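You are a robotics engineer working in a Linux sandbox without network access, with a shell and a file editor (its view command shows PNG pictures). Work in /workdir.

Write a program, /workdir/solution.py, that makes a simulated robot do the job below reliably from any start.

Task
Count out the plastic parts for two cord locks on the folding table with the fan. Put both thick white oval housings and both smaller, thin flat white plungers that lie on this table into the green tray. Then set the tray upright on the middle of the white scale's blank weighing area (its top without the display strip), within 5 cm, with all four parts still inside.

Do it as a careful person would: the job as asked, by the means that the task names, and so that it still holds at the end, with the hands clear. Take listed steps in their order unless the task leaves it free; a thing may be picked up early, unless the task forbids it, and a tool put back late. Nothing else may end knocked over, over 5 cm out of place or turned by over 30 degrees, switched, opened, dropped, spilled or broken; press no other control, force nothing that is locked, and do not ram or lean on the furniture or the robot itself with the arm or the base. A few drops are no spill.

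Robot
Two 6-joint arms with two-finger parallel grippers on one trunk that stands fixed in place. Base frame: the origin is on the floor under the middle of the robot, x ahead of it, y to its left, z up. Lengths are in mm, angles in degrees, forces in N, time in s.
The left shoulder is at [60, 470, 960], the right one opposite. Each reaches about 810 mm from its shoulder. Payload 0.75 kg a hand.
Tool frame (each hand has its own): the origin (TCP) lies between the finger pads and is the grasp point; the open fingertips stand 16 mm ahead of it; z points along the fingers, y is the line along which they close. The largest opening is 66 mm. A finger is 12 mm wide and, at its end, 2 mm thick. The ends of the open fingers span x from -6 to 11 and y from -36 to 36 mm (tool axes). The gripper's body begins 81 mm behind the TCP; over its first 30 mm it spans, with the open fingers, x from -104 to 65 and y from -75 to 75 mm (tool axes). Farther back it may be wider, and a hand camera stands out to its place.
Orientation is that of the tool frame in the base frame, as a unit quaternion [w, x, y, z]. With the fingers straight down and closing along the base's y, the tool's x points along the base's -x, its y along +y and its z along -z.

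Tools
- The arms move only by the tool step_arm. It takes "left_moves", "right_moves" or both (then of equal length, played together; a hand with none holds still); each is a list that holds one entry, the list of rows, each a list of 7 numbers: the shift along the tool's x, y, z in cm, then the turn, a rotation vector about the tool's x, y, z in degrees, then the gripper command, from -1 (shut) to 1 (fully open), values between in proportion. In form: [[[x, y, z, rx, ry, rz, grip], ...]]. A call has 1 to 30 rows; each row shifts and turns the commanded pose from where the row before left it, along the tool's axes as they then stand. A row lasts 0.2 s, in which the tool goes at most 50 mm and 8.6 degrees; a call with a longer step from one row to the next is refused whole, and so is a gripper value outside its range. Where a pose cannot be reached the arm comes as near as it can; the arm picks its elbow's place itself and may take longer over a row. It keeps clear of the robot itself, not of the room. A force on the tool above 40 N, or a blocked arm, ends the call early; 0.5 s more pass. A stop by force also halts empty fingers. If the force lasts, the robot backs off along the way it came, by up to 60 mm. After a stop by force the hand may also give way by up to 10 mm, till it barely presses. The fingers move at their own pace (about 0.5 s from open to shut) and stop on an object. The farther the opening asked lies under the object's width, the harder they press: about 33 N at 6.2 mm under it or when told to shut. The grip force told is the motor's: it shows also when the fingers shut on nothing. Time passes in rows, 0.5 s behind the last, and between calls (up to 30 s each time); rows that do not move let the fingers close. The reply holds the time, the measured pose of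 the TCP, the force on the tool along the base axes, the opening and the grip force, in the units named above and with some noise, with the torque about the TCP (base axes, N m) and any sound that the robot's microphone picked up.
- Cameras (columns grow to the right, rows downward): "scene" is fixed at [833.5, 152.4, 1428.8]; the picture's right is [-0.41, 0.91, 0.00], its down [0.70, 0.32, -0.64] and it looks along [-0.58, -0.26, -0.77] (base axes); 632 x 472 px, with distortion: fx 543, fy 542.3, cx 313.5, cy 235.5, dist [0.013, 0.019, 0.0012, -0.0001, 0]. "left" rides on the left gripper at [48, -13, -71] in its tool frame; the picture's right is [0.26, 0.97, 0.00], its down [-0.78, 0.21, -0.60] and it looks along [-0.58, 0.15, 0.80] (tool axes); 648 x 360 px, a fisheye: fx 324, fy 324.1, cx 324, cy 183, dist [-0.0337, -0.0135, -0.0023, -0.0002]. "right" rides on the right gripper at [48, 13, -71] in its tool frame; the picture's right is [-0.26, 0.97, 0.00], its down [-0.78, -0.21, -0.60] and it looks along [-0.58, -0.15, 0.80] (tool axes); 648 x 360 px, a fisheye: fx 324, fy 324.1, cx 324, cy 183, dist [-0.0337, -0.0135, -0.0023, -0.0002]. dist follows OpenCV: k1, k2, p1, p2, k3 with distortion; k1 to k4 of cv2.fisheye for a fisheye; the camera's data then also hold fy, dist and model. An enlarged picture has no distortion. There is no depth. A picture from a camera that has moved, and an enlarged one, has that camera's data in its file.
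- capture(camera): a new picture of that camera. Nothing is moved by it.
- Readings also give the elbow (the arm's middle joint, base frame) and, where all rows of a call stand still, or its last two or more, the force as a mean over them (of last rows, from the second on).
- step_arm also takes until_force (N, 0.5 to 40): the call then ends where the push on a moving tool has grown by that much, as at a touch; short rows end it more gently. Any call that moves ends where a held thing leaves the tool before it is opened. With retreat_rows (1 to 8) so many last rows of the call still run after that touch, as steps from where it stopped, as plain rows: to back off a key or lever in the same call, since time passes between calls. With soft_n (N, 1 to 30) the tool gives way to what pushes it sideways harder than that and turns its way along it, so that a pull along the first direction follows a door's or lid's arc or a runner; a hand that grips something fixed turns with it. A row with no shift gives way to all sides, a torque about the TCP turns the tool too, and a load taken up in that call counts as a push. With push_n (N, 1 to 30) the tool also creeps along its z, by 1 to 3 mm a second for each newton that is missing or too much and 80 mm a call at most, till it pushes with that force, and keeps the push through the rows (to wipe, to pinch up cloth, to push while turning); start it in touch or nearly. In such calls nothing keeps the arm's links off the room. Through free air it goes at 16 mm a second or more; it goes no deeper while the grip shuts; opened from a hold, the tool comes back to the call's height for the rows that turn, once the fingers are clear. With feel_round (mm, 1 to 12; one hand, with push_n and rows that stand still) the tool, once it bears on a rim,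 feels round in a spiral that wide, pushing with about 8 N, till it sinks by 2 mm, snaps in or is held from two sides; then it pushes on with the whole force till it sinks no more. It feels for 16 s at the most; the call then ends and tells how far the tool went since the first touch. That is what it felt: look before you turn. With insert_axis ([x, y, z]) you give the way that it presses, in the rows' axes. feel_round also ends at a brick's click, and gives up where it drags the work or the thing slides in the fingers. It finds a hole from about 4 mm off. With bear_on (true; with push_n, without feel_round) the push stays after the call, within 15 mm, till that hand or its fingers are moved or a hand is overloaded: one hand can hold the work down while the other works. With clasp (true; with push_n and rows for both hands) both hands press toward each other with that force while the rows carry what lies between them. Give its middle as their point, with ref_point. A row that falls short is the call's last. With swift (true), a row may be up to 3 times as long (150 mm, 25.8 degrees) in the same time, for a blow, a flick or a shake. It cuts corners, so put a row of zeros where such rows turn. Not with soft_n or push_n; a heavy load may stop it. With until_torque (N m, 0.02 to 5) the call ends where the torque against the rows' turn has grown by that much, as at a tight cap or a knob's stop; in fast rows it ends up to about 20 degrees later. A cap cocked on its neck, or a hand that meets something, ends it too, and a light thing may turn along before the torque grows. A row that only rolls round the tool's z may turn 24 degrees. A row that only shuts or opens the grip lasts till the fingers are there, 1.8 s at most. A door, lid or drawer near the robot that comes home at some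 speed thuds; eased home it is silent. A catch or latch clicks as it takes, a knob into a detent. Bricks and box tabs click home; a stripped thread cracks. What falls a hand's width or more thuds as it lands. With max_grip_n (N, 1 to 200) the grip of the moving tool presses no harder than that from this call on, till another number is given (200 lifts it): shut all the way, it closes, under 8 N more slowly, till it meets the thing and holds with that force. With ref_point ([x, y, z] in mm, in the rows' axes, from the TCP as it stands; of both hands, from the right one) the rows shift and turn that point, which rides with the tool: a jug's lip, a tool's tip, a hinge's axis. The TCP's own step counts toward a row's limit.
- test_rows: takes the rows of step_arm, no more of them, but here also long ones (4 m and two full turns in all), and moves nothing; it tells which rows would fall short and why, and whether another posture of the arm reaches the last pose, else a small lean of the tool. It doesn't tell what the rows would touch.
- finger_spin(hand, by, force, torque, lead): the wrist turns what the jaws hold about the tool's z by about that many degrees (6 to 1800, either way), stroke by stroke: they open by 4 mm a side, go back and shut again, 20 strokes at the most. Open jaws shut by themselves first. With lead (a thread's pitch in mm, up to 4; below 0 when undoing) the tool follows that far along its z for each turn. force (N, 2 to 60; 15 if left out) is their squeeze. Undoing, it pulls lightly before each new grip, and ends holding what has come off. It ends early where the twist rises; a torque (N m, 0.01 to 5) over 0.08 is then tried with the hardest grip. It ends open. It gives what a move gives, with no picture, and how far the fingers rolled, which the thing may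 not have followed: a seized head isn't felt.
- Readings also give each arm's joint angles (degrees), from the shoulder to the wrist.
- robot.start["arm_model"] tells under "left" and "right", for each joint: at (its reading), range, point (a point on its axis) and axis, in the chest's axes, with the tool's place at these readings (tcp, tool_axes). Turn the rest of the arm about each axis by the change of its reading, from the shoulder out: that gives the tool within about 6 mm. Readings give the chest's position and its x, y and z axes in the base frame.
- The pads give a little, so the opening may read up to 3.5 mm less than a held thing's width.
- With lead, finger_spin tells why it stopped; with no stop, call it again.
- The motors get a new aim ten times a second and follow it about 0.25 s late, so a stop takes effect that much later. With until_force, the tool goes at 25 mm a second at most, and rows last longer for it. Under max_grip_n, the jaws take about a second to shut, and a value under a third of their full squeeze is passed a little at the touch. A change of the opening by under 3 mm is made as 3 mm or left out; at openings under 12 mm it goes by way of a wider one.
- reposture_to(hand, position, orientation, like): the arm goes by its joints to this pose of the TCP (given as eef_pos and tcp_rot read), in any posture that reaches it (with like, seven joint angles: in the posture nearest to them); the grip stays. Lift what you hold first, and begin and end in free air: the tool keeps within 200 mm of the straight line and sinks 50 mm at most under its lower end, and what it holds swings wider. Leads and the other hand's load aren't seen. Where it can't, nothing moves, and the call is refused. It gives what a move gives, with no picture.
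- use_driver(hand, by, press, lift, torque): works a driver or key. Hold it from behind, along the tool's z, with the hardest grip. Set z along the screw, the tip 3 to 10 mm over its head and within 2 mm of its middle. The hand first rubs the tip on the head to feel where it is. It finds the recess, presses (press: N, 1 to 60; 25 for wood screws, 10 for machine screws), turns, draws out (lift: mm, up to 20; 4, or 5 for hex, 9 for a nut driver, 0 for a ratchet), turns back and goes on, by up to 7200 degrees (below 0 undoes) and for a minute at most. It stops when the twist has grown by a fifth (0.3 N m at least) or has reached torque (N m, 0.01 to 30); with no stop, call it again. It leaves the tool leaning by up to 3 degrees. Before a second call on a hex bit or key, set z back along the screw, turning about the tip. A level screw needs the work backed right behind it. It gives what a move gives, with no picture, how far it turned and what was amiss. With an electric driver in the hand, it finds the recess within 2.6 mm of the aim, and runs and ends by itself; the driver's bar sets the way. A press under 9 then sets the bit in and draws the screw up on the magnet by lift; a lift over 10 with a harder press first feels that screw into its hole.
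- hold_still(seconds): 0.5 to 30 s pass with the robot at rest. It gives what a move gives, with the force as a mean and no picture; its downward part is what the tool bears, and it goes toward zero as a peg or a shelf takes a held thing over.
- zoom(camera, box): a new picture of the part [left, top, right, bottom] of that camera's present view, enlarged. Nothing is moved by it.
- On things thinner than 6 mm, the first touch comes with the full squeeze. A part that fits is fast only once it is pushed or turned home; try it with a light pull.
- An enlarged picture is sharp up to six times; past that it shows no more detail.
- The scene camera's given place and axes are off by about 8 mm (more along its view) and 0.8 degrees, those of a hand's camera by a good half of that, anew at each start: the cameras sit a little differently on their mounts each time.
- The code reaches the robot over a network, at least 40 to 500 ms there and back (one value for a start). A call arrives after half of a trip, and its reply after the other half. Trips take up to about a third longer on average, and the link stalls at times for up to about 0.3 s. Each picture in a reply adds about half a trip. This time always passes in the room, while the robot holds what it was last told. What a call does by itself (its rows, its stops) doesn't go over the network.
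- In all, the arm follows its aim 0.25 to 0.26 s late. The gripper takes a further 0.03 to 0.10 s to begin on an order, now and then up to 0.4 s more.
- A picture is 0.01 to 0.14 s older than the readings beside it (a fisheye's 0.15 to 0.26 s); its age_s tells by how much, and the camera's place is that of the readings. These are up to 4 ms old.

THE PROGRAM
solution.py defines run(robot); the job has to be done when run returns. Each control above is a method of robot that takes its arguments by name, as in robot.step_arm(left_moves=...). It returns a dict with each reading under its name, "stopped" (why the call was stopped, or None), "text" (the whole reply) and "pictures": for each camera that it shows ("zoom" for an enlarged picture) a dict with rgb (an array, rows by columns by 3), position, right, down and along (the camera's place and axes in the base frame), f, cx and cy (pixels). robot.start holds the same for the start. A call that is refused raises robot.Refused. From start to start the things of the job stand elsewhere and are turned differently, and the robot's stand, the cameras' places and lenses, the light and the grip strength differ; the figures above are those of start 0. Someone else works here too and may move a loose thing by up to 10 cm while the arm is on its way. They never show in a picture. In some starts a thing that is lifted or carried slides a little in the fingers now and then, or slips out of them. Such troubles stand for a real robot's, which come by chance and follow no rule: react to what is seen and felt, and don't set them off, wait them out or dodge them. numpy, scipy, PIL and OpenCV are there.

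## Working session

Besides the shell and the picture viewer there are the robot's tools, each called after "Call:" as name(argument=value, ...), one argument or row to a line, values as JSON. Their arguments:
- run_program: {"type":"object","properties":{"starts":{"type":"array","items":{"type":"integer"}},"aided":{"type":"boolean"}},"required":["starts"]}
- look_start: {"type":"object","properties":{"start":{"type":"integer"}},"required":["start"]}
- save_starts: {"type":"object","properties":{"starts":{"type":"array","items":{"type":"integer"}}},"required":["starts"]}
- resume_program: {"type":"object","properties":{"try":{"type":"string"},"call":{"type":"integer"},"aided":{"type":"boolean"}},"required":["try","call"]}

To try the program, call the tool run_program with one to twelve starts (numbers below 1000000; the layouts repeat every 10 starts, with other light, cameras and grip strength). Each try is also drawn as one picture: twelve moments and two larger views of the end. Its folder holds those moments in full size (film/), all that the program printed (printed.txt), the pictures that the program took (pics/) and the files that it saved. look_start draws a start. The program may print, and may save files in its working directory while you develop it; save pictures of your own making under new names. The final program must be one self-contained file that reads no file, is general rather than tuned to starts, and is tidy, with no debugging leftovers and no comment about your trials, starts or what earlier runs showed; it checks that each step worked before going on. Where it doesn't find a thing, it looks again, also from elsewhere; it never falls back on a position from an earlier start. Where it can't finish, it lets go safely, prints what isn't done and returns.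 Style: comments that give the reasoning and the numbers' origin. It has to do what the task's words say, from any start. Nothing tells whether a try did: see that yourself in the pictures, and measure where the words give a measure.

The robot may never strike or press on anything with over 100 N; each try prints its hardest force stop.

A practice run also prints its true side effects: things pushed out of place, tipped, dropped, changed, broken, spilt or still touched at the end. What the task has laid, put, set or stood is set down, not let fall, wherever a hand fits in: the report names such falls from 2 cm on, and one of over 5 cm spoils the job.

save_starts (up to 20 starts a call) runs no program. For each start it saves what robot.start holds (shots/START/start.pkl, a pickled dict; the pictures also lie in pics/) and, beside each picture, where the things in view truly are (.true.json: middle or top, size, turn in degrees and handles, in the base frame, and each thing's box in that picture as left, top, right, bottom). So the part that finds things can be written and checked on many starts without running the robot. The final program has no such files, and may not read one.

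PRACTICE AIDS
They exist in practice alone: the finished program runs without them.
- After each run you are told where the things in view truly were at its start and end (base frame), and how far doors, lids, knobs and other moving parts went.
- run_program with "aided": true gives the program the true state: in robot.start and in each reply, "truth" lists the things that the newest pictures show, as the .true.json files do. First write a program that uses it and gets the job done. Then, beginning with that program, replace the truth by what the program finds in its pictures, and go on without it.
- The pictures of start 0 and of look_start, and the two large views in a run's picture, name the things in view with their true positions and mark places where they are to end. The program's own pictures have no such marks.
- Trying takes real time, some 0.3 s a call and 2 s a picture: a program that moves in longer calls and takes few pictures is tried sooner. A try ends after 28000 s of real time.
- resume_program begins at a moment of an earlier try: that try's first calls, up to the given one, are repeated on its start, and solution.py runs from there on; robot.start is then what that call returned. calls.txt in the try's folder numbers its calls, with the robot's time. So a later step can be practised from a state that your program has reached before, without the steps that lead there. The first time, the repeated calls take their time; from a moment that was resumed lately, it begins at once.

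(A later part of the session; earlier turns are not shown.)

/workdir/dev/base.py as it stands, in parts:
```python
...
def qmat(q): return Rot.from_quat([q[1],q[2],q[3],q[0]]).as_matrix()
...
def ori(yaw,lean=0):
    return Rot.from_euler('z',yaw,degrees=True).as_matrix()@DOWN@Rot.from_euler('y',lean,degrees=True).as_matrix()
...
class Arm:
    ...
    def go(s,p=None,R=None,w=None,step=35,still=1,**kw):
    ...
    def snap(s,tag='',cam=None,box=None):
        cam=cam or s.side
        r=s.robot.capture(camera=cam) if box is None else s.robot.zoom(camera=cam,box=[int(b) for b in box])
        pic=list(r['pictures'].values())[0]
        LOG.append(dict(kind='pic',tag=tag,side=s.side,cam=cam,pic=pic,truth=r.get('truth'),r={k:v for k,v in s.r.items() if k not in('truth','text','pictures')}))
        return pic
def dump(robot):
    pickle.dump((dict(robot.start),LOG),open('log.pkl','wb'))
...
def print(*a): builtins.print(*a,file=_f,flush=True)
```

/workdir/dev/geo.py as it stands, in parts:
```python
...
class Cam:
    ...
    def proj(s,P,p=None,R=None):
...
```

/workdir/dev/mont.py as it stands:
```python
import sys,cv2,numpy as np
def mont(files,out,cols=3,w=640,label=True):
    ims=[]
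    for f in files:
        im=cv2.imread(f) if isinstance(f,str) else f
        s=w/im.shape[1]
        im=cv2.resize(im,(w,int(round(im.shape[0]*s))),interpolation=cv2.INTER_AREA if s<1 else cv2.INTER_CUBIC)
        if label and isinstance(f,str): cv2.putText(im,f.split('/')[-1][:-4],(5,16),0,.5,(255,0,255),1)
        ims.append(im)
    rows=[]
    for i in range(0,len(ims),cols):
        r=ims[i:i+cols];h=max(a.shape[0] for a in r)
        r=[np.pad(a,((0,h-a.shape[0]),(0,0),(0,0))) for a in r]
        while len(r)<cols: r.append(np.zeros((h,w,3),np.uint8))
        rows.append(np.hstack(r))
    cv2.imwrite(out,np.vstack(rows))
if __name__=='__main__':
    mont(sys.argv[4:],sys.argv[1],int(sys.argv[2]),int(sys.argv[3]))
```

View /tmp/m.png

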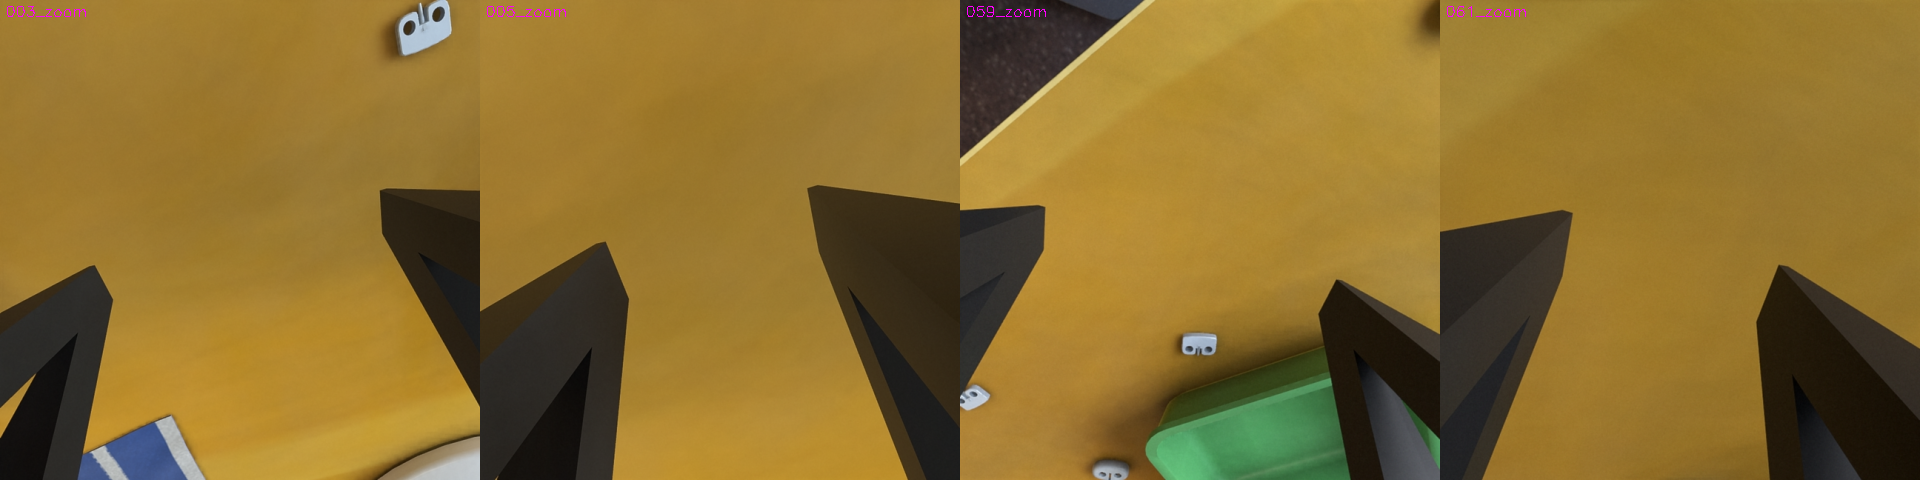

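```bash
cd /workdir/dev; cat > an3.py <<'E'
from geo import *
from scipy.ndimage import map_coordinates as mc
st,LOG=pickle.load(open('/workdir/runs/004_start5/log.pkl','rb'))
V=[]
for e in LOG:
    if e['kind']=='pic' and 'model' not in e['pic']:
        cam=Cam(e['pic']);h=e['side'];tp=np.array(e['r'][h+'_eef_pos']);tR=qmat(e['r'][h+'_tcp_rot'])
        p=tR.T@(cam.p-tp);R=tR.T@cam.R
        np.set_printoptions(precision=4);print(h,p,R.T.ravel());np.set_printoptions(precision=2)
        m=(cv2.GaussianBlur(cam.rgb[:,:,0],(0,0),1)<118).astype(np.uint8)
        sd=cv2.distanceTransform(m,2,0)-cv2.distanceTransform(1-m,2,0);sd-=.5*np.sign(sd)
        V.append((h,cam,p,R,e['r'][h+'_gripper_width'],cv2.GaussianBlur(sd,(0,0),.7)))
C=[[(95,265),(112,299),(380,190),(382,233)],[(125,242),(149,299),(327,188),(339,252)],[(85,207),(84,249),(377,279),(358,314)],[(132,213),(123,275),(339,265),(316,322)]]
def model(g,w,s):
    xa,xb,th,cx,cy,ex,ey,dy=g
    A=np.array([xa,s*(w/2+dy),16]);B=np.array([xb,s*(w/2+dy),16]);D=A+[0,s*th,0]
    t=np.linspace(.15,.85,8)[:,None]
    return A,B,np.vstack([A+(B-A)*t,A+(D-A)*t[2:6],B+t*25*np.array([cx,s*cy,-1]),D+t*25*np.array([ex,s*ey,-1])])
def res(x,pts):
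    o=[x[:6]/5,x[6:12]/.4,(x[12:]-g0)/20]
    for (h,cam,p,R,w,sd),c in zip(V,C):
        k=0 if h=='left' else 3;pp=p+x[k:k+3];RR=Rot.from_rotvec(x[6+k:9+k],degrees=True).as_matrix()@R
        for i,s in enumerate((-1,1)):
            A,B,P=model(x[12:],w,s)
            if pts: o.append((cam.proj([A,B],pp,RR)-np.array(c[2*i:2*i+2])*648/480).ravel())
            else: o.append(mc(sd,cam.proj(P,pp,RR).T[::-1],order=1,mode='nearest'))
    return np.concatenate(o)
g0=np.array([6,-6,2,-.1,0,.3,.4,0])
x=np.r_[np.zeros(12),g0]
for pts in (1,0,0):
    r=least_squares(res,x,args=(pts,),loss='soft_l1');x=r.x;print(x,np.sqrt(np.mean(r.fun**2)),np.median(abs(r.fun)))
E
python3 an3.py
cat > e4.py <<'E'
def run(robot):
    L,Rr=Arm(robot,'left'),Arm(robot,'right')
    try:
        for yaw in (0,-45,-90,-135,45):
            L.go([400,100,800],ori(yaw),w=66,still=2);L.snap('hand',cam='scene',box=[150,0,430,230])
        L.go([330,300,950],ori(0))
        for xy,yaw in (((392,-279),36),((434,-169),-17)):
            for dy in (0,90):
                Rr.go([*xy,800],ori(yaw+dy),w=66);Rr.go([*xy,730],still=2);Rr.snap('part',box=[190,20,460,230])
            Rr.go([*xy,800])
        Rr.go([450,-110,790],ori(75),still=2);Rr.snap('tray');Rr.snap('tray',box=[190,20,460,230])
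        Rr.go([400,-250,950],ori(0));Rr.snap('tray',cam='scene',box=[330,220,440,310]);Rr.snap('fan',cam='scene',box=[400,30,632,350])
    finally: dump(robot)
E
cat base.py e4.py > ../solution.py
```

```text
right [ 47.3857  11.8834 -69.4561] [-0.2558  0.9667  0.0006 -0.7765 -0.2051 -0.5958 -0.5758 -0.1529  0.8031]
right [ 47.1275  11.7336 -69.7308] [-0.2542  0.9672 -0.0007 -0.7771 -0.2046 -0.5952 -0.5758 -0.1507  0.8036]
left [ 47.6717 -12.9011 -70.4939] [ 0.2556  0.9668  0.0007 -0.7746  0.2052 -0.5983 -0.5785  0.1523  0.8013]
left [ 47.768  -12.7762 -70.9056] [ 0.2573  0.9663 -0.0015 -0.7774  0.2061 -0.5942 -0.5739  0.1541  0.8043]
[ 0.64  2.19  1.79 -1.32 -0.45 -2.93 -0.04 -0.07 -0.26 -0.24 -0.01  0.48 10.31  0.35  2.   -0.1   0.    0.3   0.4  -0.04] 1.1102869778540359 0.5313502517833766
[ 0.62  2.22  1.78 -1.31 -0.47 -2.94 -0.1  -0.11 -0.28 -0.23 -0.02  0.52 10.33  0.35  2.   -0.2   0.04  0.21  0.4  -0.1 ] 7.9432293227241795 1.0240617990493774
[ 0.78  2.36  1.37 -1.14 -0.37 -3.73 -0.07  0.02 -0.1  -0.29  0.16  0.66 10.57  0.47  1.7  -0.25  0.06  0.2   0.42  0.  ] 8.335237009510712 0.7383967339992523
```

Call:
run_program(
  starts=[6],
  aided=true,
)

```text
start 6: the program ran to its end; ended at 42 s after 31 calls; force stops 0; side effects: none; picture: runs/005_start6/film.png
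truly, at the start (base frame, mm): cord lock housing middle [391.0, 27.0, 704.0], turned 169.0 degrees; pass tray top [500.0, -29.0, 704.0], turned -105.0 degrees; cord lock plunger middle [434.0, -169.0, 702.0], turned -17.0 degrees; cord lock housing middle [392.0, -279.0, 704.0], turned 36.0 degrees; cord lock plunger middle [383.0, -59.0, 702.0], turned 16.0 degrees; green parts tray middle [500.0, -29.0, 717.0], turned -105.0 degrees; kitchen scale pan top [538.0, 190.0, 718.0], turned -90.0 degrees; kitchen scale tare button middle [434.0, 135.0, 719.0], slid to -0.0 (shut 0.0, open 2.0); kitchen scale middle [520.0, 190.0, 709.0], turned -90.0 degrees; beaker of tea middle [450.0, -450.0, 753.0], turned -90.0 degrees; desk fan vanes middle [746.0, -206.0, 965.0], turned to -0.0 degrees (shut 0.0, open 180.0); spray bottle trigger middle [456.0, -564.0, 925.0], turned to -0.0 degrees (shut 0.0, open 20.0); desk fan middle [739.0, -165.0, 899.0], turned 10.0 degrees; folding table middle [599.0, -201.0, 350.0], turned -84.0 degrees; desk fan speed dial middle [751.0, -234.0, 747.0], turned to 0.0 degrees (shut 0.0, open 120.0); spray bottle middle [460.0, -600.0, 835.0], turned -84.0 degrees
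truly, at the end (base frame, mm): cord lock housing middle [391.0, 27.0, 704.0], turned 169.0 degrees; pass tray top [500.0, -29.0, 704.0], turned -105.0 degrees; cord lock plunger middle [434.0, -169.0, 702.0], turned -17.0 degrees; cord lock housing middle [392.0, -279.0, 704.0], turned 36.0 degrees; cord lock plunger middle [383.0, -59.0, 702.0], turned 16.0 degrees; green parts tray middle [500.0, -29.0, 717.0], turned -105.0 degrees; kitchen scale pan top [538.0, 190.0, 718.0], turned -90.0 degrees; beaker of tea middle [450.0, -450.0, 753.0], turned -90.0 degrees; kitchen scale tare button middle [434.0, 135.0, 719.0], slid to -0.0 (shut 0.0, open 2.0); spray bottle trigger middle [456.0, -564.0, 925.0], turned to -0.0 degrees (shut 0.0, open 20.0); kitchen scale middle [520.0, 190.0, 709.0], turned -90.0 degrees; desk fan vanes middle [746.0, -206.0, 965.0], turned to -0.0 degrees (shut 0.0, open 180.0); desk fan middle [739.0, -165.0, 899.0], turned 10.0 degrees; folding table middle [599.0, -201.0, 350.0], turned -84.0 degrees; spray bottle middle [460.0, -600.0, 835.0], turned -84.0 degrees; desk fan speed dial middle [751.0, -234.0, 747.0], turned to 0.0 degrees (shut 0.0, open 120.0)
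truly, parts that move: kitchen scale tare button slides from 0 (shut) to 2 (open) mm: -0 at the start, -0 to -0 on the way, -0 at the end; desk fan vanes turns from 0 (shut) to 180 (open) degrees: -0 at the start, -0 to -0 on the way, -0 at the end; spray bottle trigger turns from 0 (shut) to 20 (open) degrees: -0 at the start, -0 to -0 on the way, -0 at the end; desk fan speed dial turns from 0 (shut) to 120 (open) degrees: 0 at the start, 0 to 0 on the way, 0 at the end
```

```bash
cd /workdir/runs/005_start6; cat out.txt; python3 /workdir/dev/mont.py /tmp/m.png 4 480 pics/*zoom.png
```

```text
(no output)
```

View /tmp/m.png

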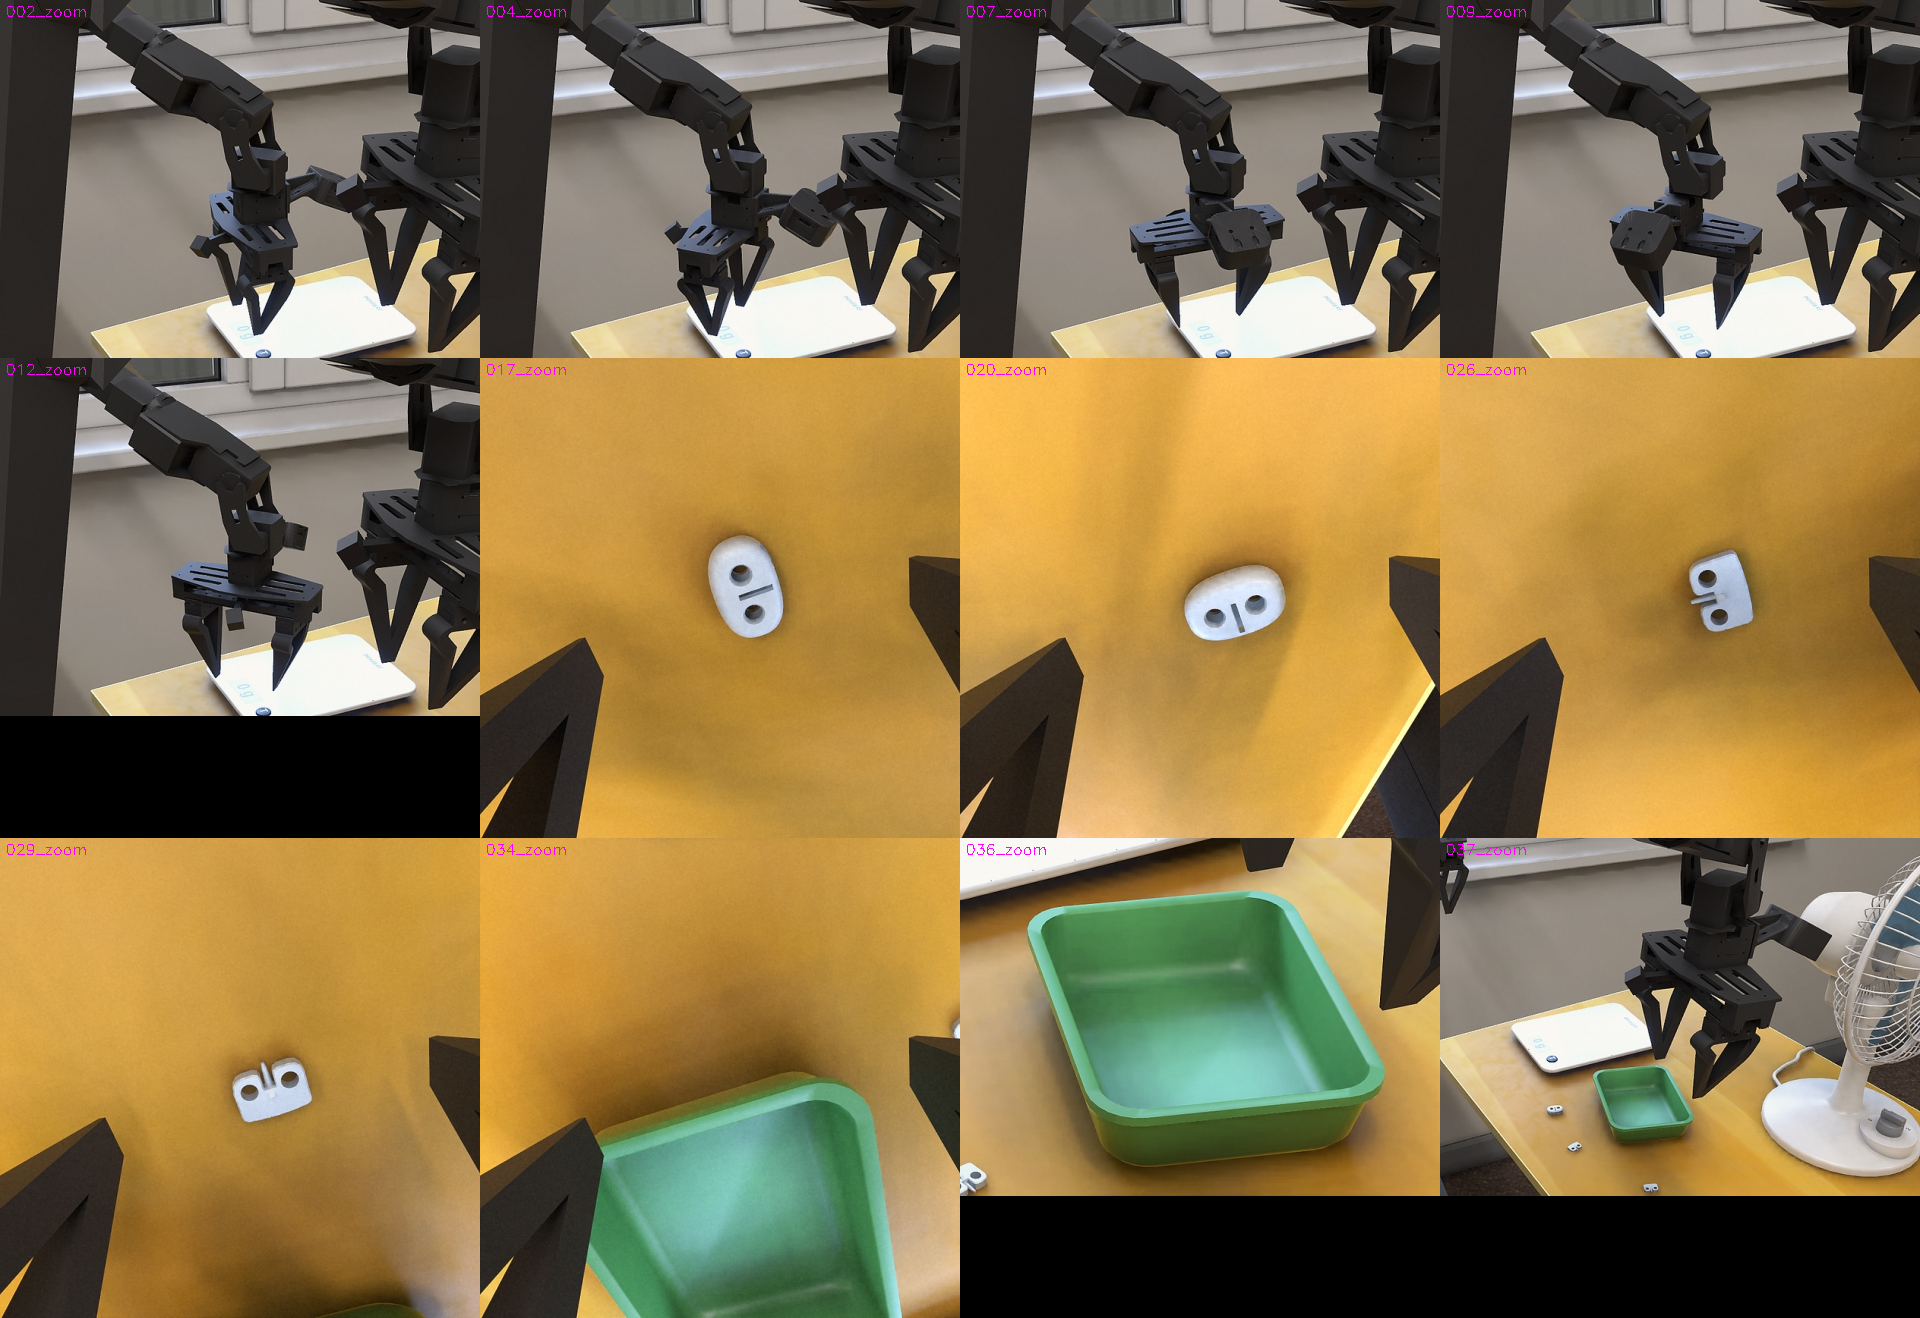

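```bash
cd /workdir/dev; cat > an4.py <<'E'
from geo import *
from mont import mont
st,LOG=pickle.load(open('/workdir/runs/005_start6/log.pkl','rb'))
ims=[]
def plane(cam,o,ex,ey,xs,ys,p=None,grid=20):
    X,Y=np.meshgrid(xs,ys);P=o+X.reshape(-1,1)*ex+Y.reshape(-1,1)*ey
    u=cam.proj(P,p).reshape(*X.shape,2).astype(np.float32)
    im=cv2.remap(cam.rgb[:,:,::-1].copy(),u[...,0],u[...,1],cv2.INTER_CUBIC)
    if grid>5: im=(255*(im/255.)**.6).astype(np.uint8)
    for g in range(-400,400,grid):
        if xs[0]<=g<=xs[-1]:
            i=np.argmin(abs(xs-g));im[::4,i]=(255,0,255);cv2.putText(im,str(g),(i+1,10),0,.35,(0,0,255))
        if ys[0]<=g<=ys[-1]:
            i=np.argmin(abs(ys-g));im[i,::4]=(255,0,255);cv2.putText(im,str(g),(0,i-1),0,.35,(0,0,255))
    return im
H=[e for e in LOG if e.get('tag')=='hand']
for i,ax in ((0,0),(3,1),(2,1)):
    e=H[i];cam=Cam(e['pic']);tp=np.array(e['r']['left_eef_pos']);tR=qmat(e['r']['left_tcp_rot'])
    ims.append(plane(cam,tp,tR[:,ax],tR[:,2],np.arange(-160,160,.5),np.arange(-280,40,.5)))
for e in [e for e in LOG if e.get('tag')=='part'][1:]:
    cam=Cam(e['pic']);tp=np.array(e['r']['right_eef_pos']);tR=qmat(e['r']['right_tcp_rot'])
    w=66;P=np.array([[10.4,-33,16],[.4,-33,16],[10.4,33,16],[.4,33,16]])@tR.T+tp
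    u=np.array([(105,280),(124,319),(429,199),(430,247)])*648/480
    x=least_squares(lambda x:(cam.proj(P,cam.p+tR@x)-u).ravel(),np.zeros(3));print(x.x,x.fun,tp)
    z=708 if tp[1]<-250 else 703.5
    ims.append(plane(cam,np.r_[tp[:2],z],np.r_[tR[:2,1],0],-np.r_[tR[:2,0],0],np.arange(-20,20,1/16),np.arange(-20,20,1/16),cam.p+tR@x.x,5))
mont(ims,'/tmp/m.png')
E
python3 an4.py
```

```text
[ 1.6 -5.9 -2.7] [-0.2 -1.  -0.5 -1.3  0.1  1.3  0.5  0.7] [ 394.6 -276.2  736.2]
[ 3.1 -6.8 -2.4] [-0.1 -0.7 -0.4 -1.1  0.   1.1  0.4  0.5] [ 433.5 -169.1  734.9]
[ 2.3 -5.7 -2.4] [-0.2 -0.9 -0.4 -1.2  0.1  1.2  0.5  0.7] [ 434.7 -168.5  734.7]
```

View /tmp/m.png

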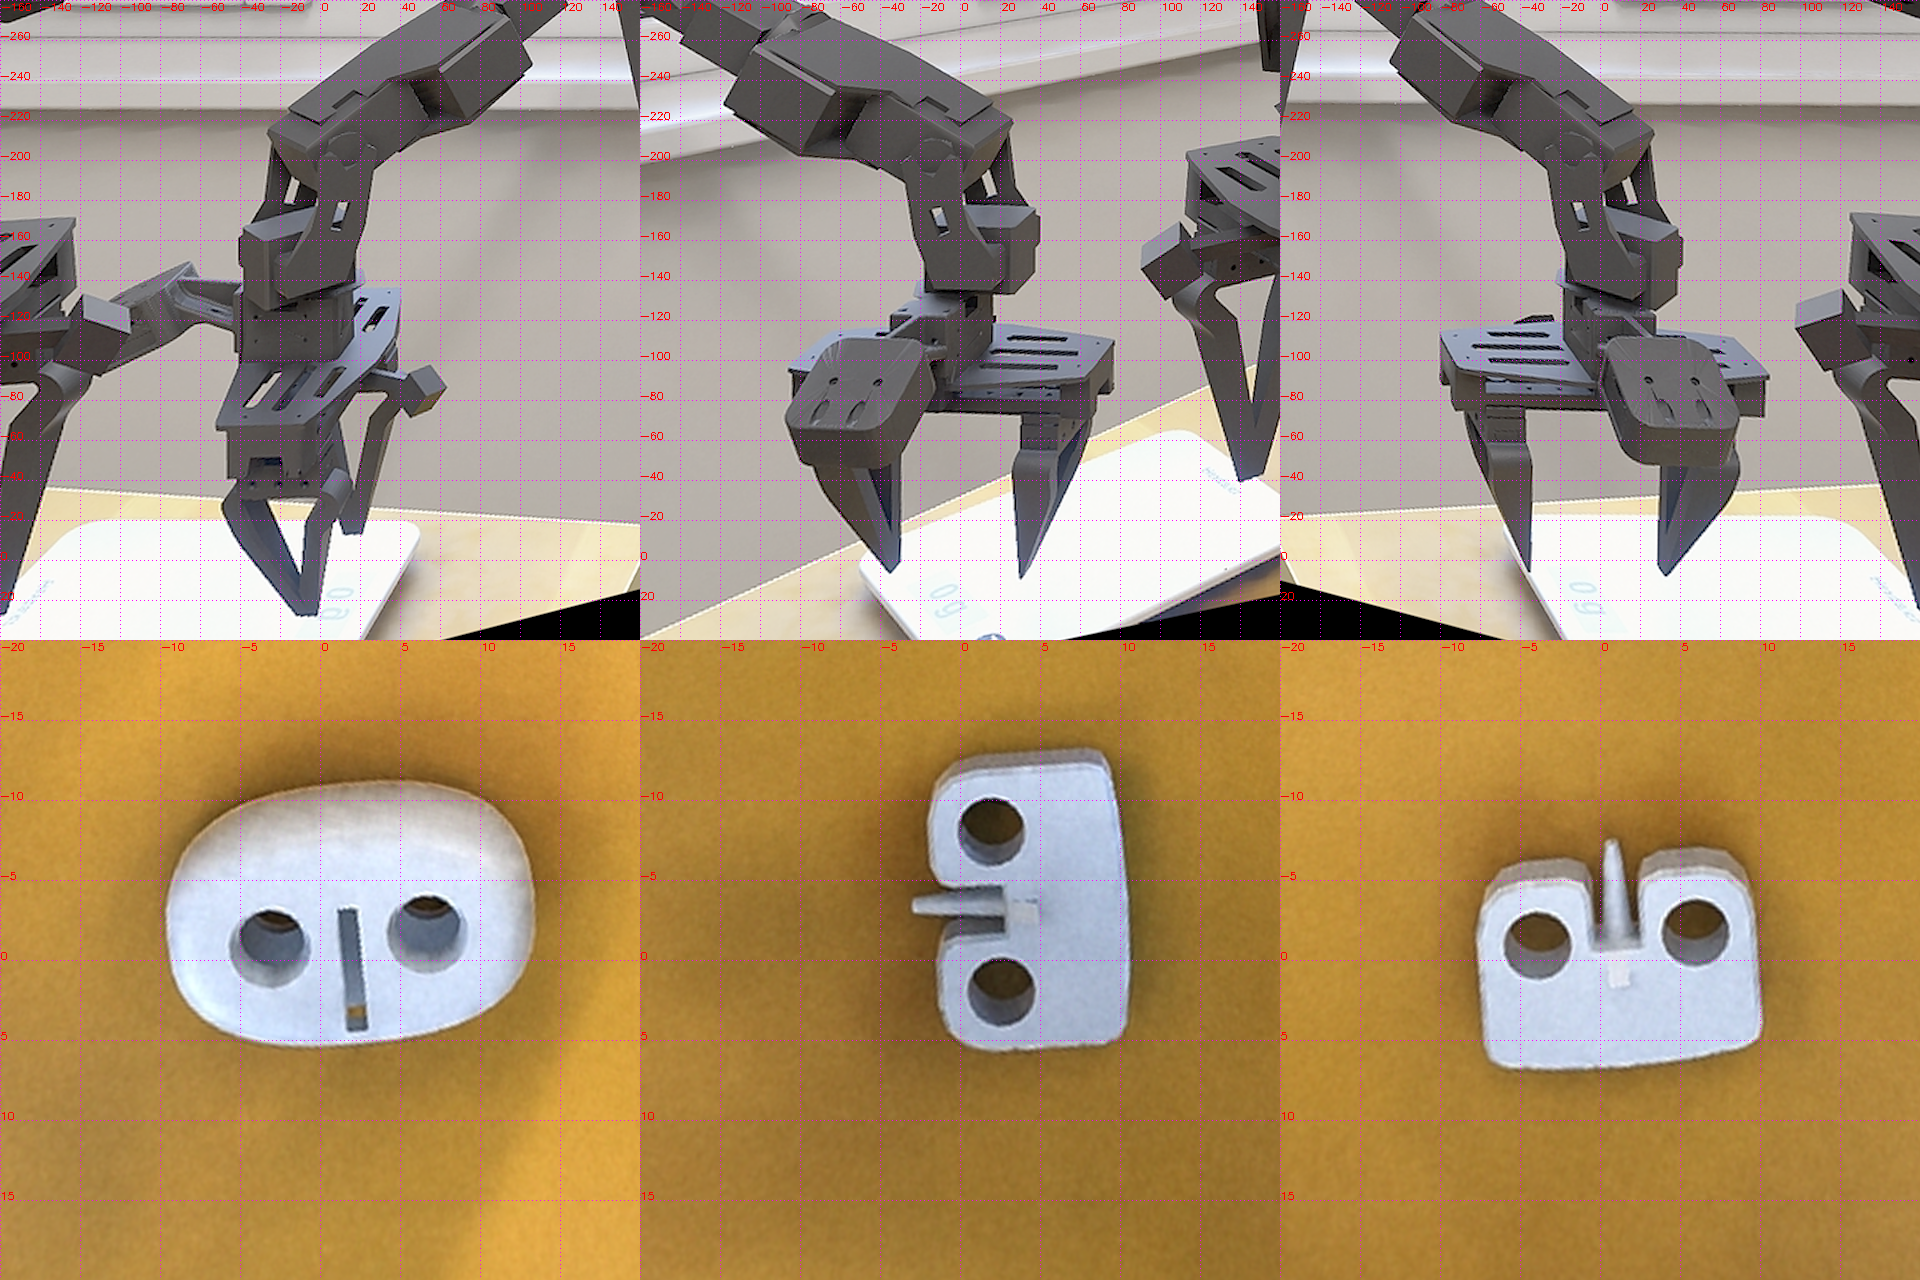

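```bash
cd /workdir/dev; cat > an5.py <<'E'
from geo import *
import glob
def ik(p,R,side):
    S=np.array([60,470 if side=='left' else -470,960.]);W=p-199.7*R[:,2]-S
    phi=np.arctan2(W[1],W[0]);r=np.hypot(*W[:2]);d=np.linalg.norm(W);L1,L2=305.9,300
    a1=np.arctan2(W[2],r)+np.arccos((L1**2+d*d-L2**2)/(2*L1*d));e=np.pi-np.arccos((L1**2+L2**2-d*d)/(2*L1*L2))
    F=Rot.from_euler('ZY',[phi,-(a1-e)]).as_matrix()
    T=F.T@R@np.array([[0,0,-1],[0,1,0],[1,0,0.]])
    w=Rot.from_matrix(T).as_euler('XYX')
    return np.degrees(np.r_[phi,-a1,e,w])
np.set_printoptions(precision=2)
for f in sorted(glob.glob('/workdir/runs/00[35]*/log.pkl')):
    st,LOG=pickle.load(open(f,'rb'))
    for h in('left','right'):
        prev=ik(np.array(st[h+'_eef_pos']),qmat(st[h+'_tcp_rot']),h);pp=np.array(st[h+'_eef_pos']);pR=qmat(st[h+'_tcp_rot']);D=[]
        for e in LOG:
            if e['kind']=='move' and e['side']==h:
                qc=ik(e['cp'],e['cR'],h);qm=ik(np.array(e['r'][h+'_eef_pos']),qmat(e['r'][h+'_tcp_rot']),h)
                q0=ik(e['cp']*.7+pp*.3,pR@Rot.from_rotvec(.7*Rot.from_matrix(pR.T@e['cR']).as_rotvec()).as_matrix(),h)
                D.append((qc-q0,qm-qc));pp,pR=e['cp'],e['cR']
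        D=np.array(D);o=[]
        for j in range(6):
            for sg in(1,-1):
                v=D[D[:,0,j]*sg>(1.0 if j!=3 else .3),1,j];o.append('%5.2f~%.2f'%(v.mean(),v.std()) if len(v) else '    -     ')
            o.append('|')
        print(f[14:25],h[0],*o)
print(qm,e['r'][h+'_joint angles'])
E
python3 an5.py
```

```text
003_start0/ l -0.10~0.16  0.08~0.06 | -0.77~0.28  1.28~0.45 | -0.62~0.18  0.45~0.40 | -0.16~0.12  0.23~0.00 | -0.23~0.34  0.37~0.35 | -0.34~0.26  0.07~0.24 |
003_start0/ r -0.06~0.12  0.26~0.11 | -0.85~0.18  1.26~0.23 | -0.19~0.15  0.67~0.33 | -1.15~0.00 -0.36~0.07 | -0.36~0.23  0.01~0.24 | -0.04~0.23  0.70~0.41 |
003_start10 l -0.23~0.22  0.11~0.09 | -0.84~0.22  1.29~0.41 | -0.38~0.23  0.59~0.23 | -0.00~0.08  0.20~0.00 | -0.43~0.25  0.17~0.19 | -0.30~0.33  0.22~0.07 |
003_start10 r -0.12~0.04  0.18~0.15 | -0.68~0.21  1.45~0.25 | -0.48~0.16  0.43~0.34 | -0.99~0.00 -0.28~0.06 | -0.06~0.20  0.26~0.21 | -0.06~0.12  0.42~0.16 |
003_start20 l -0.19~0.12  0.18~0.13 | -0.84~0.20  1.39~0.33 | -0.44~0.16  0.68~0.35 |  0.23~0.09  0.62~0.00 | -0.40~0.16  0.10~0.34 | -0.44~0.19  0.09~0.20 |
003_start20 r  0.06~0.06  0.17~0.24 | -0.78~0.18  1.36~0.29 | -0.32~0.23  0.44~0.30 | -0.66~0.00 -0.01~0.07 | -0.27~0.26  0.09~0.18 | -0.07~0.21  0.30~0.40 |
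005_start6/ l -0.04~0.00     -      | -0.39~0.00  0.51~0.00 | -0.01~0.00     -      |     -          -      | -0.33~0.00  0.90~0.00 | -0.18~0.13  0.06~0.00 |
005_start6/ r -0.08~0.09  0.26~0.04 | -0.69~0.12  1.41~0.20 | -0.32~0.20  0.17~0.23 |     -          -      | -0.11~0.22  0.54~0.21 | -0.20~0.05 -0.02~0.30 |
[ 33.21 -65.77  84.75  -0.01  71.84  32.75] [33.1, 13.0, 0.0, 95.9, 0.1, 71.9, 32.6]
```

```bash
cd /workdir/dev; cat > mot.py <<'E'
import numpy as np, cv2, pickle, builtins
from scipy.spatial.transform import Rotation as Rot
np.set_printoptions(precision=1,suppress=True,linewidth=200)
_f=open('out.txt','w')
def print(*a): builtins.print(*a,file=_f,flush=True)
UP=np.array([0,0,1.])
def turn(axis,deg): return Rot.from_rotvec(np.asarray(axis,float)*deg,degrees=True).as_matrix()
def ori(yaw,lean=0,roll=0):
    return turn(UP,yaw)@np.diag([-1.,1,-1])@turn([1,0,0],roll)@turn([0,1,0],lean)
LEAD_MID=np.array([0,-.27,-.07]);LEAD_HALF=np.array([.12,1.0,.4])
class Arm:
    def __init__(s,robot,side):
        s.robot=robot;s.side=side;s.r=robot.start;s.w=66;s.sense=np.zeros(3);s.S=np.array([60,470 if side=='left' else -470,960.])
    @property
    def p(s): return np.array(s.r[s.side+'_eef_pos'])
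    @property
    def R(s): return Rot.from_quat(np.roll(s.r[s.side+'_tcp_rot'],-1)).as_matrix()
    def joints(s,p,R):
        W=p-199.7*R[:,2]-s.S;d=min(np.linalg.norm(W),604);L1,L2=305.9,300
        return np.degrees([np.arctan2(W[1],W[0]),-np.arctan2(W[2],np.hypot(*W[:2]))-np.arccos((L1**2+d*d-L2**2)/(2*L1*d)),np.arccos((d*d-L1**2-L2**2)/(2*L1*L2))])
    def led(s,p,R):
        q=s.joints(p,R);l=LEAD_MID+LEAD_HALF*s.sense;Z=turn(UP,q[0]);ax=Z[:,1];E=s.S+305.9*turn(ax,q[1])@Z[:,0]
        for a,c,d in((ax,E,l[2]),(ax,s.S,l[1]),(UP,s.S,l[0])):
            T=turn(a,d);p=c+T@(p-c);R=T@R
        return p,R
    def play(s,rows,**kw):
        for i in range(0,len(rows),30):
            s.r=s.robot.step_arm(**{s.side+'_moves':[[[float(x) for x in r]+[s.w/33-1] for r in rows[i:i+30]]]},**kw)
            if s.r['stopped']: print('STOP',s.r['stopped']);s.sense[:]=0;return False
        return True
    def go(s,p,R=None,w=None,step=28,still=1):
        p0,R0=s.p,s.R;p=np.array(p,float);R=R0 if R is None else R
        if w is not None: s.w=w
        rv=Rot.from_matrix(R0.T@R).as_rotvec(degrees=True)
        n=int(max(1,np.ceil(np.linalg.norm(p-p0)/step),np.ceil(np.linalg.norm(rv)/6)))
        a,A=s.led(p0,R0);q=s.joints(p0,R0);rows=[]
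        for t in np.arange(1,n+1)/n:
            pp,RR=p0+t*(p-p0),R0@turn(rv,t);qq=s.joints(pp,RR);s.sense=np.clip(s.sense+(qq-q)/.3,-1,1);q=qq
            b,B=s.led(pp,RR);rows.append([*(A.T@(b-a)/10),*Rot.from_matrix(A.T@B).as_rotvec(degrees=True)]);a,A=b,B
        ok=s.play(rows+[[0]*6]*still);s.err=s.p-p;return ok
    def grip(s,w,n=3,**kw): s.w=w;s.play([[0]*6]*n,**kw)
    def touch(s,xy):
        zs=[s.p[2]]
        for i in range(20):
            s.go([*(s.p[:2]+.5*(xy-s.p[:2])),s.p[2]-2],still=0);zs.append(s.p[2])
            if len(zs)>2 and zs[-3]-zs[-1]<.6: break
        return np.array(zs)
    def show(s,t=''): print(t,'p',s.p,'err',s.err,'F',s.r[s.side+'_wrist_force'],'w',s.r[s.side+'_gripper_width'],s.r[s.side+'_grip_force'])
def tr(a,name,near=None):
    c=[t for t in a.r['truth'] if t['name']==name]
    t=c[0] if near is None else min(c,key=lambda t:np.linalg.norm(np.array(t['centre'][:2])-near[:2]))
    return np.array(t['centre']),t['yaw'],t['tilt'],t['foot_top_z']
E
cat > e5.py <<'E'
def run(robot):
    L,Rr=Arm(robot,'left'),Arm(robot,'right')
    L.go([280,230,950],ori(0));a=Rr
    for name,c,cases in (('cord lock plunger',np.array([357,-161.]),[(90,0,0,2.5),(90,0,6,2.5),(90,0,-6,2.5),(90,20,0,2.5),(90,-20,0,2.5),(0,0,0,2.5),(0,0,5,2.5),(90,0,0,-7),(90,0,0,11)]),('cord lock housing',np.array([276,-88.]),[(0,0,0,2.5),(0,0,6,2.5),(90,0,0,2.5),(90,0,0,7),(0,0,0,11),(0,0,0,-7)])):
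      for dy,lean,roll,gx in cases:
        c,y,_,_=tr(a,name,c);yaw=(y+dy-50+90)%180-90+50;R=ori(yaw,lean,roll)
        p=np.r_[c[:2],700]-R@[gx,0,16]
        a.go(p+[0,0,50],R,w=34 if dy and 'hous' in name else 29);a.show('hover');a.go(p+[0,0,22],R);a.go(p+[0,0,12]);z=a.touch(p[:2]);print(name,dy,lean,roll,gx,z-p[2],a.p-p)
        a.grip(0,4);a.show('  shut');a.go(a.p+[0,0,25]);a.show('  up');t=tr(a,name,c);print('  ',t,'in tool',a.R.T@(t[0]-a.p))
        a.go(p+[0,0,8]);a.touch(p[:2]);a.grip(34);a.go(a.p+[0,0,50]);print('  ',tr(a,name,c))
    Rr.go([280,-250,950],ori(0));a=L;name='green parts tray'
    for lean,roll,depth in ((-20,18,16),(0,0,25),(0,10,25),(0,20,15),(0,20,25),(0,0,12)):
        c,y,_,_=tr(a,name);yaw=(y+90+90)%180-90;n=turn(UP,yaw)[:,1]
        R=ori(yaw,lean,roll);print('tool z',R[:,2]*100)
        p=np.r_[c[:2],735]+n*67-R@[2.5,0,16-depth]
        a.go(p-R[:,2]*70,R,w=40);a.go(p-R[:,2]*30,R);a.go(p);a.go(p);a.show('tray %s'%[lean,roll,depth]);print('  ',tr(a,name))
        a.grip(0,5);a.show('  shut');print('  ',tr(a,name));a.go(a.p+[0,0,35],step=10);a.show('  up');print('  ',tr(a,name));robot.zoom(camera='scene',box=[280,150,520,330]);robot.capture(camera='left')
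        q=p+([-15,55,0] if lean else [0,0,0])
        a.go(q+[0,0,35],still=8);print('  ',tr(a,name));a.go(q+[0,0,8],step=10);print('  ',a.touch(q[:2])-p[2],tr(a,name));a.show('  down');a.grip(40);a.go(a.p-R[:,2]*70);print('  ',tr(a,name))
E
cat mot.py e5.py > ../solution.py
```

```text
(no output)
```

Call:
run_program(
  starts=[2],
  aided=true,
)

```text
start 2: the program ran to its end; ended at 470 s after 470 calls; force stops 4, the hardest at 45 N; side effects: none; picture: runs/006_start2/film.png
truly, at the start (base frame, mm): cord lock housing middle [276.0, -88.0, 704.0], turned -84.0 degrees; pass tray top [463.0, -114.0, 704.0], turned -85.0 degrees; cord lock plunger middle [378.0, -61.0, 702.0], turned 173.0 degrees; cord lock housing middle [344.0, -206.0, 704.0], turned -66.0 degrees; cord lock plunger middle [357.0, -161.0, 702.0], turned 165.0 degrees; green parts tray middle [463.0, -114.0, 717.0], turned -85.0 degrees; kitchen scale pan top [488.0, 140.0, 718.0], turned -90.0 degrees; kitchen scale tare button middle [384.0, 85.0, 719.0], slid to -0.0 (shut 0.0, open 2.0); kitchen scale middle [470.0, 140.0, 709.0], turned -90.0 degrees; desk fan vanes middle [696.0, -256.0, 965.0], turned to -0.0 degrees (shut 0.0, open 180.0); desk fan middle [689.0, -215.0, 899.0], turned 10.0 degrees; beaker of tea middle [400.0, -500.0, 753.0], turned -90.0 degrees; spray bottle trigger middle [406.0, -614.0, 925.0], turned to -0.0 degrees (shut 0.0, open 20.0); desk fan speed dial middle [701.0, -284.0, 747.0], turned to 0.0 degrees (shut 0.0, open 120.0); folding table middle [550.0, -251.0, 350.0], turned -84.0 degrees
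truly, at the end (base frame, mm): cord lock housing middle [290.0, -95.0, 704.0], turned -72.0 degrees; pass tray top [475.0, -24.0, 704.0], turned -69.0 degrees; cord lock plunger middle [378.0, -62.0, 702.0], turned 172.0 degrees; cord lock housing middle [344.0, -206.0, 704.0], turned -66.0 degrees; cord lock plunger middle [375.0, -174.0, 702.0], turned 147.0 degrees; green parts tray middle [475.0, -24.0, 717.0], turned -69.0 degrees; kitchen scale pan top [485.0, 149.0, 718.0], turned -93.0 degrees; kitchen scale tare button middle [378.0, 100.0, 719.0], slid to -0.0 (shut 0.0, open 2.0); kitchen scale middle [467.0, 150.0, 709.0], turned -93.0 degrees; beaker of tea middle [400.0, -500.0, 753.0], turned -90.0 degrees; desk fan middle [689.0, -215.0, 899.0], turned 10.0 degrees; folding table middle [550.0, -251.0, 350.0], turned -84.0 degrees; desk fan speed dial middle [701.0, -284.0, 747.0], turned to 0.0 degrees (shut 0.0, open 120.0); desk fan vanes middle [696.0, -256.0, 965.0], turned to 0.0 degrees (shut 0.0, open 180.0); spray bottle middle [410.0, -650.0, 835.0], turned -84.0 degrees
truly, parts that move: kitchen scale tare button slides from 0 (shut) to 2 (open) mm: -0 at the start, -0 to -0 on the way, -0 at the end; desk fan vanes turns from 0 (shut) to 180 (open) degrees: -0 at the start, -0 to -0 on the way, 0 at the end; spray bottle trigger turns from 0 (shut) to 20 (open) degrees: -0 at the start, -0 to -0 on the way, -0 at the end; desk fan speed dial turns from 0 (shut) to 120 (open) degrees: 0 at the start, 0 to 0 on the way, 0 at the end
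```

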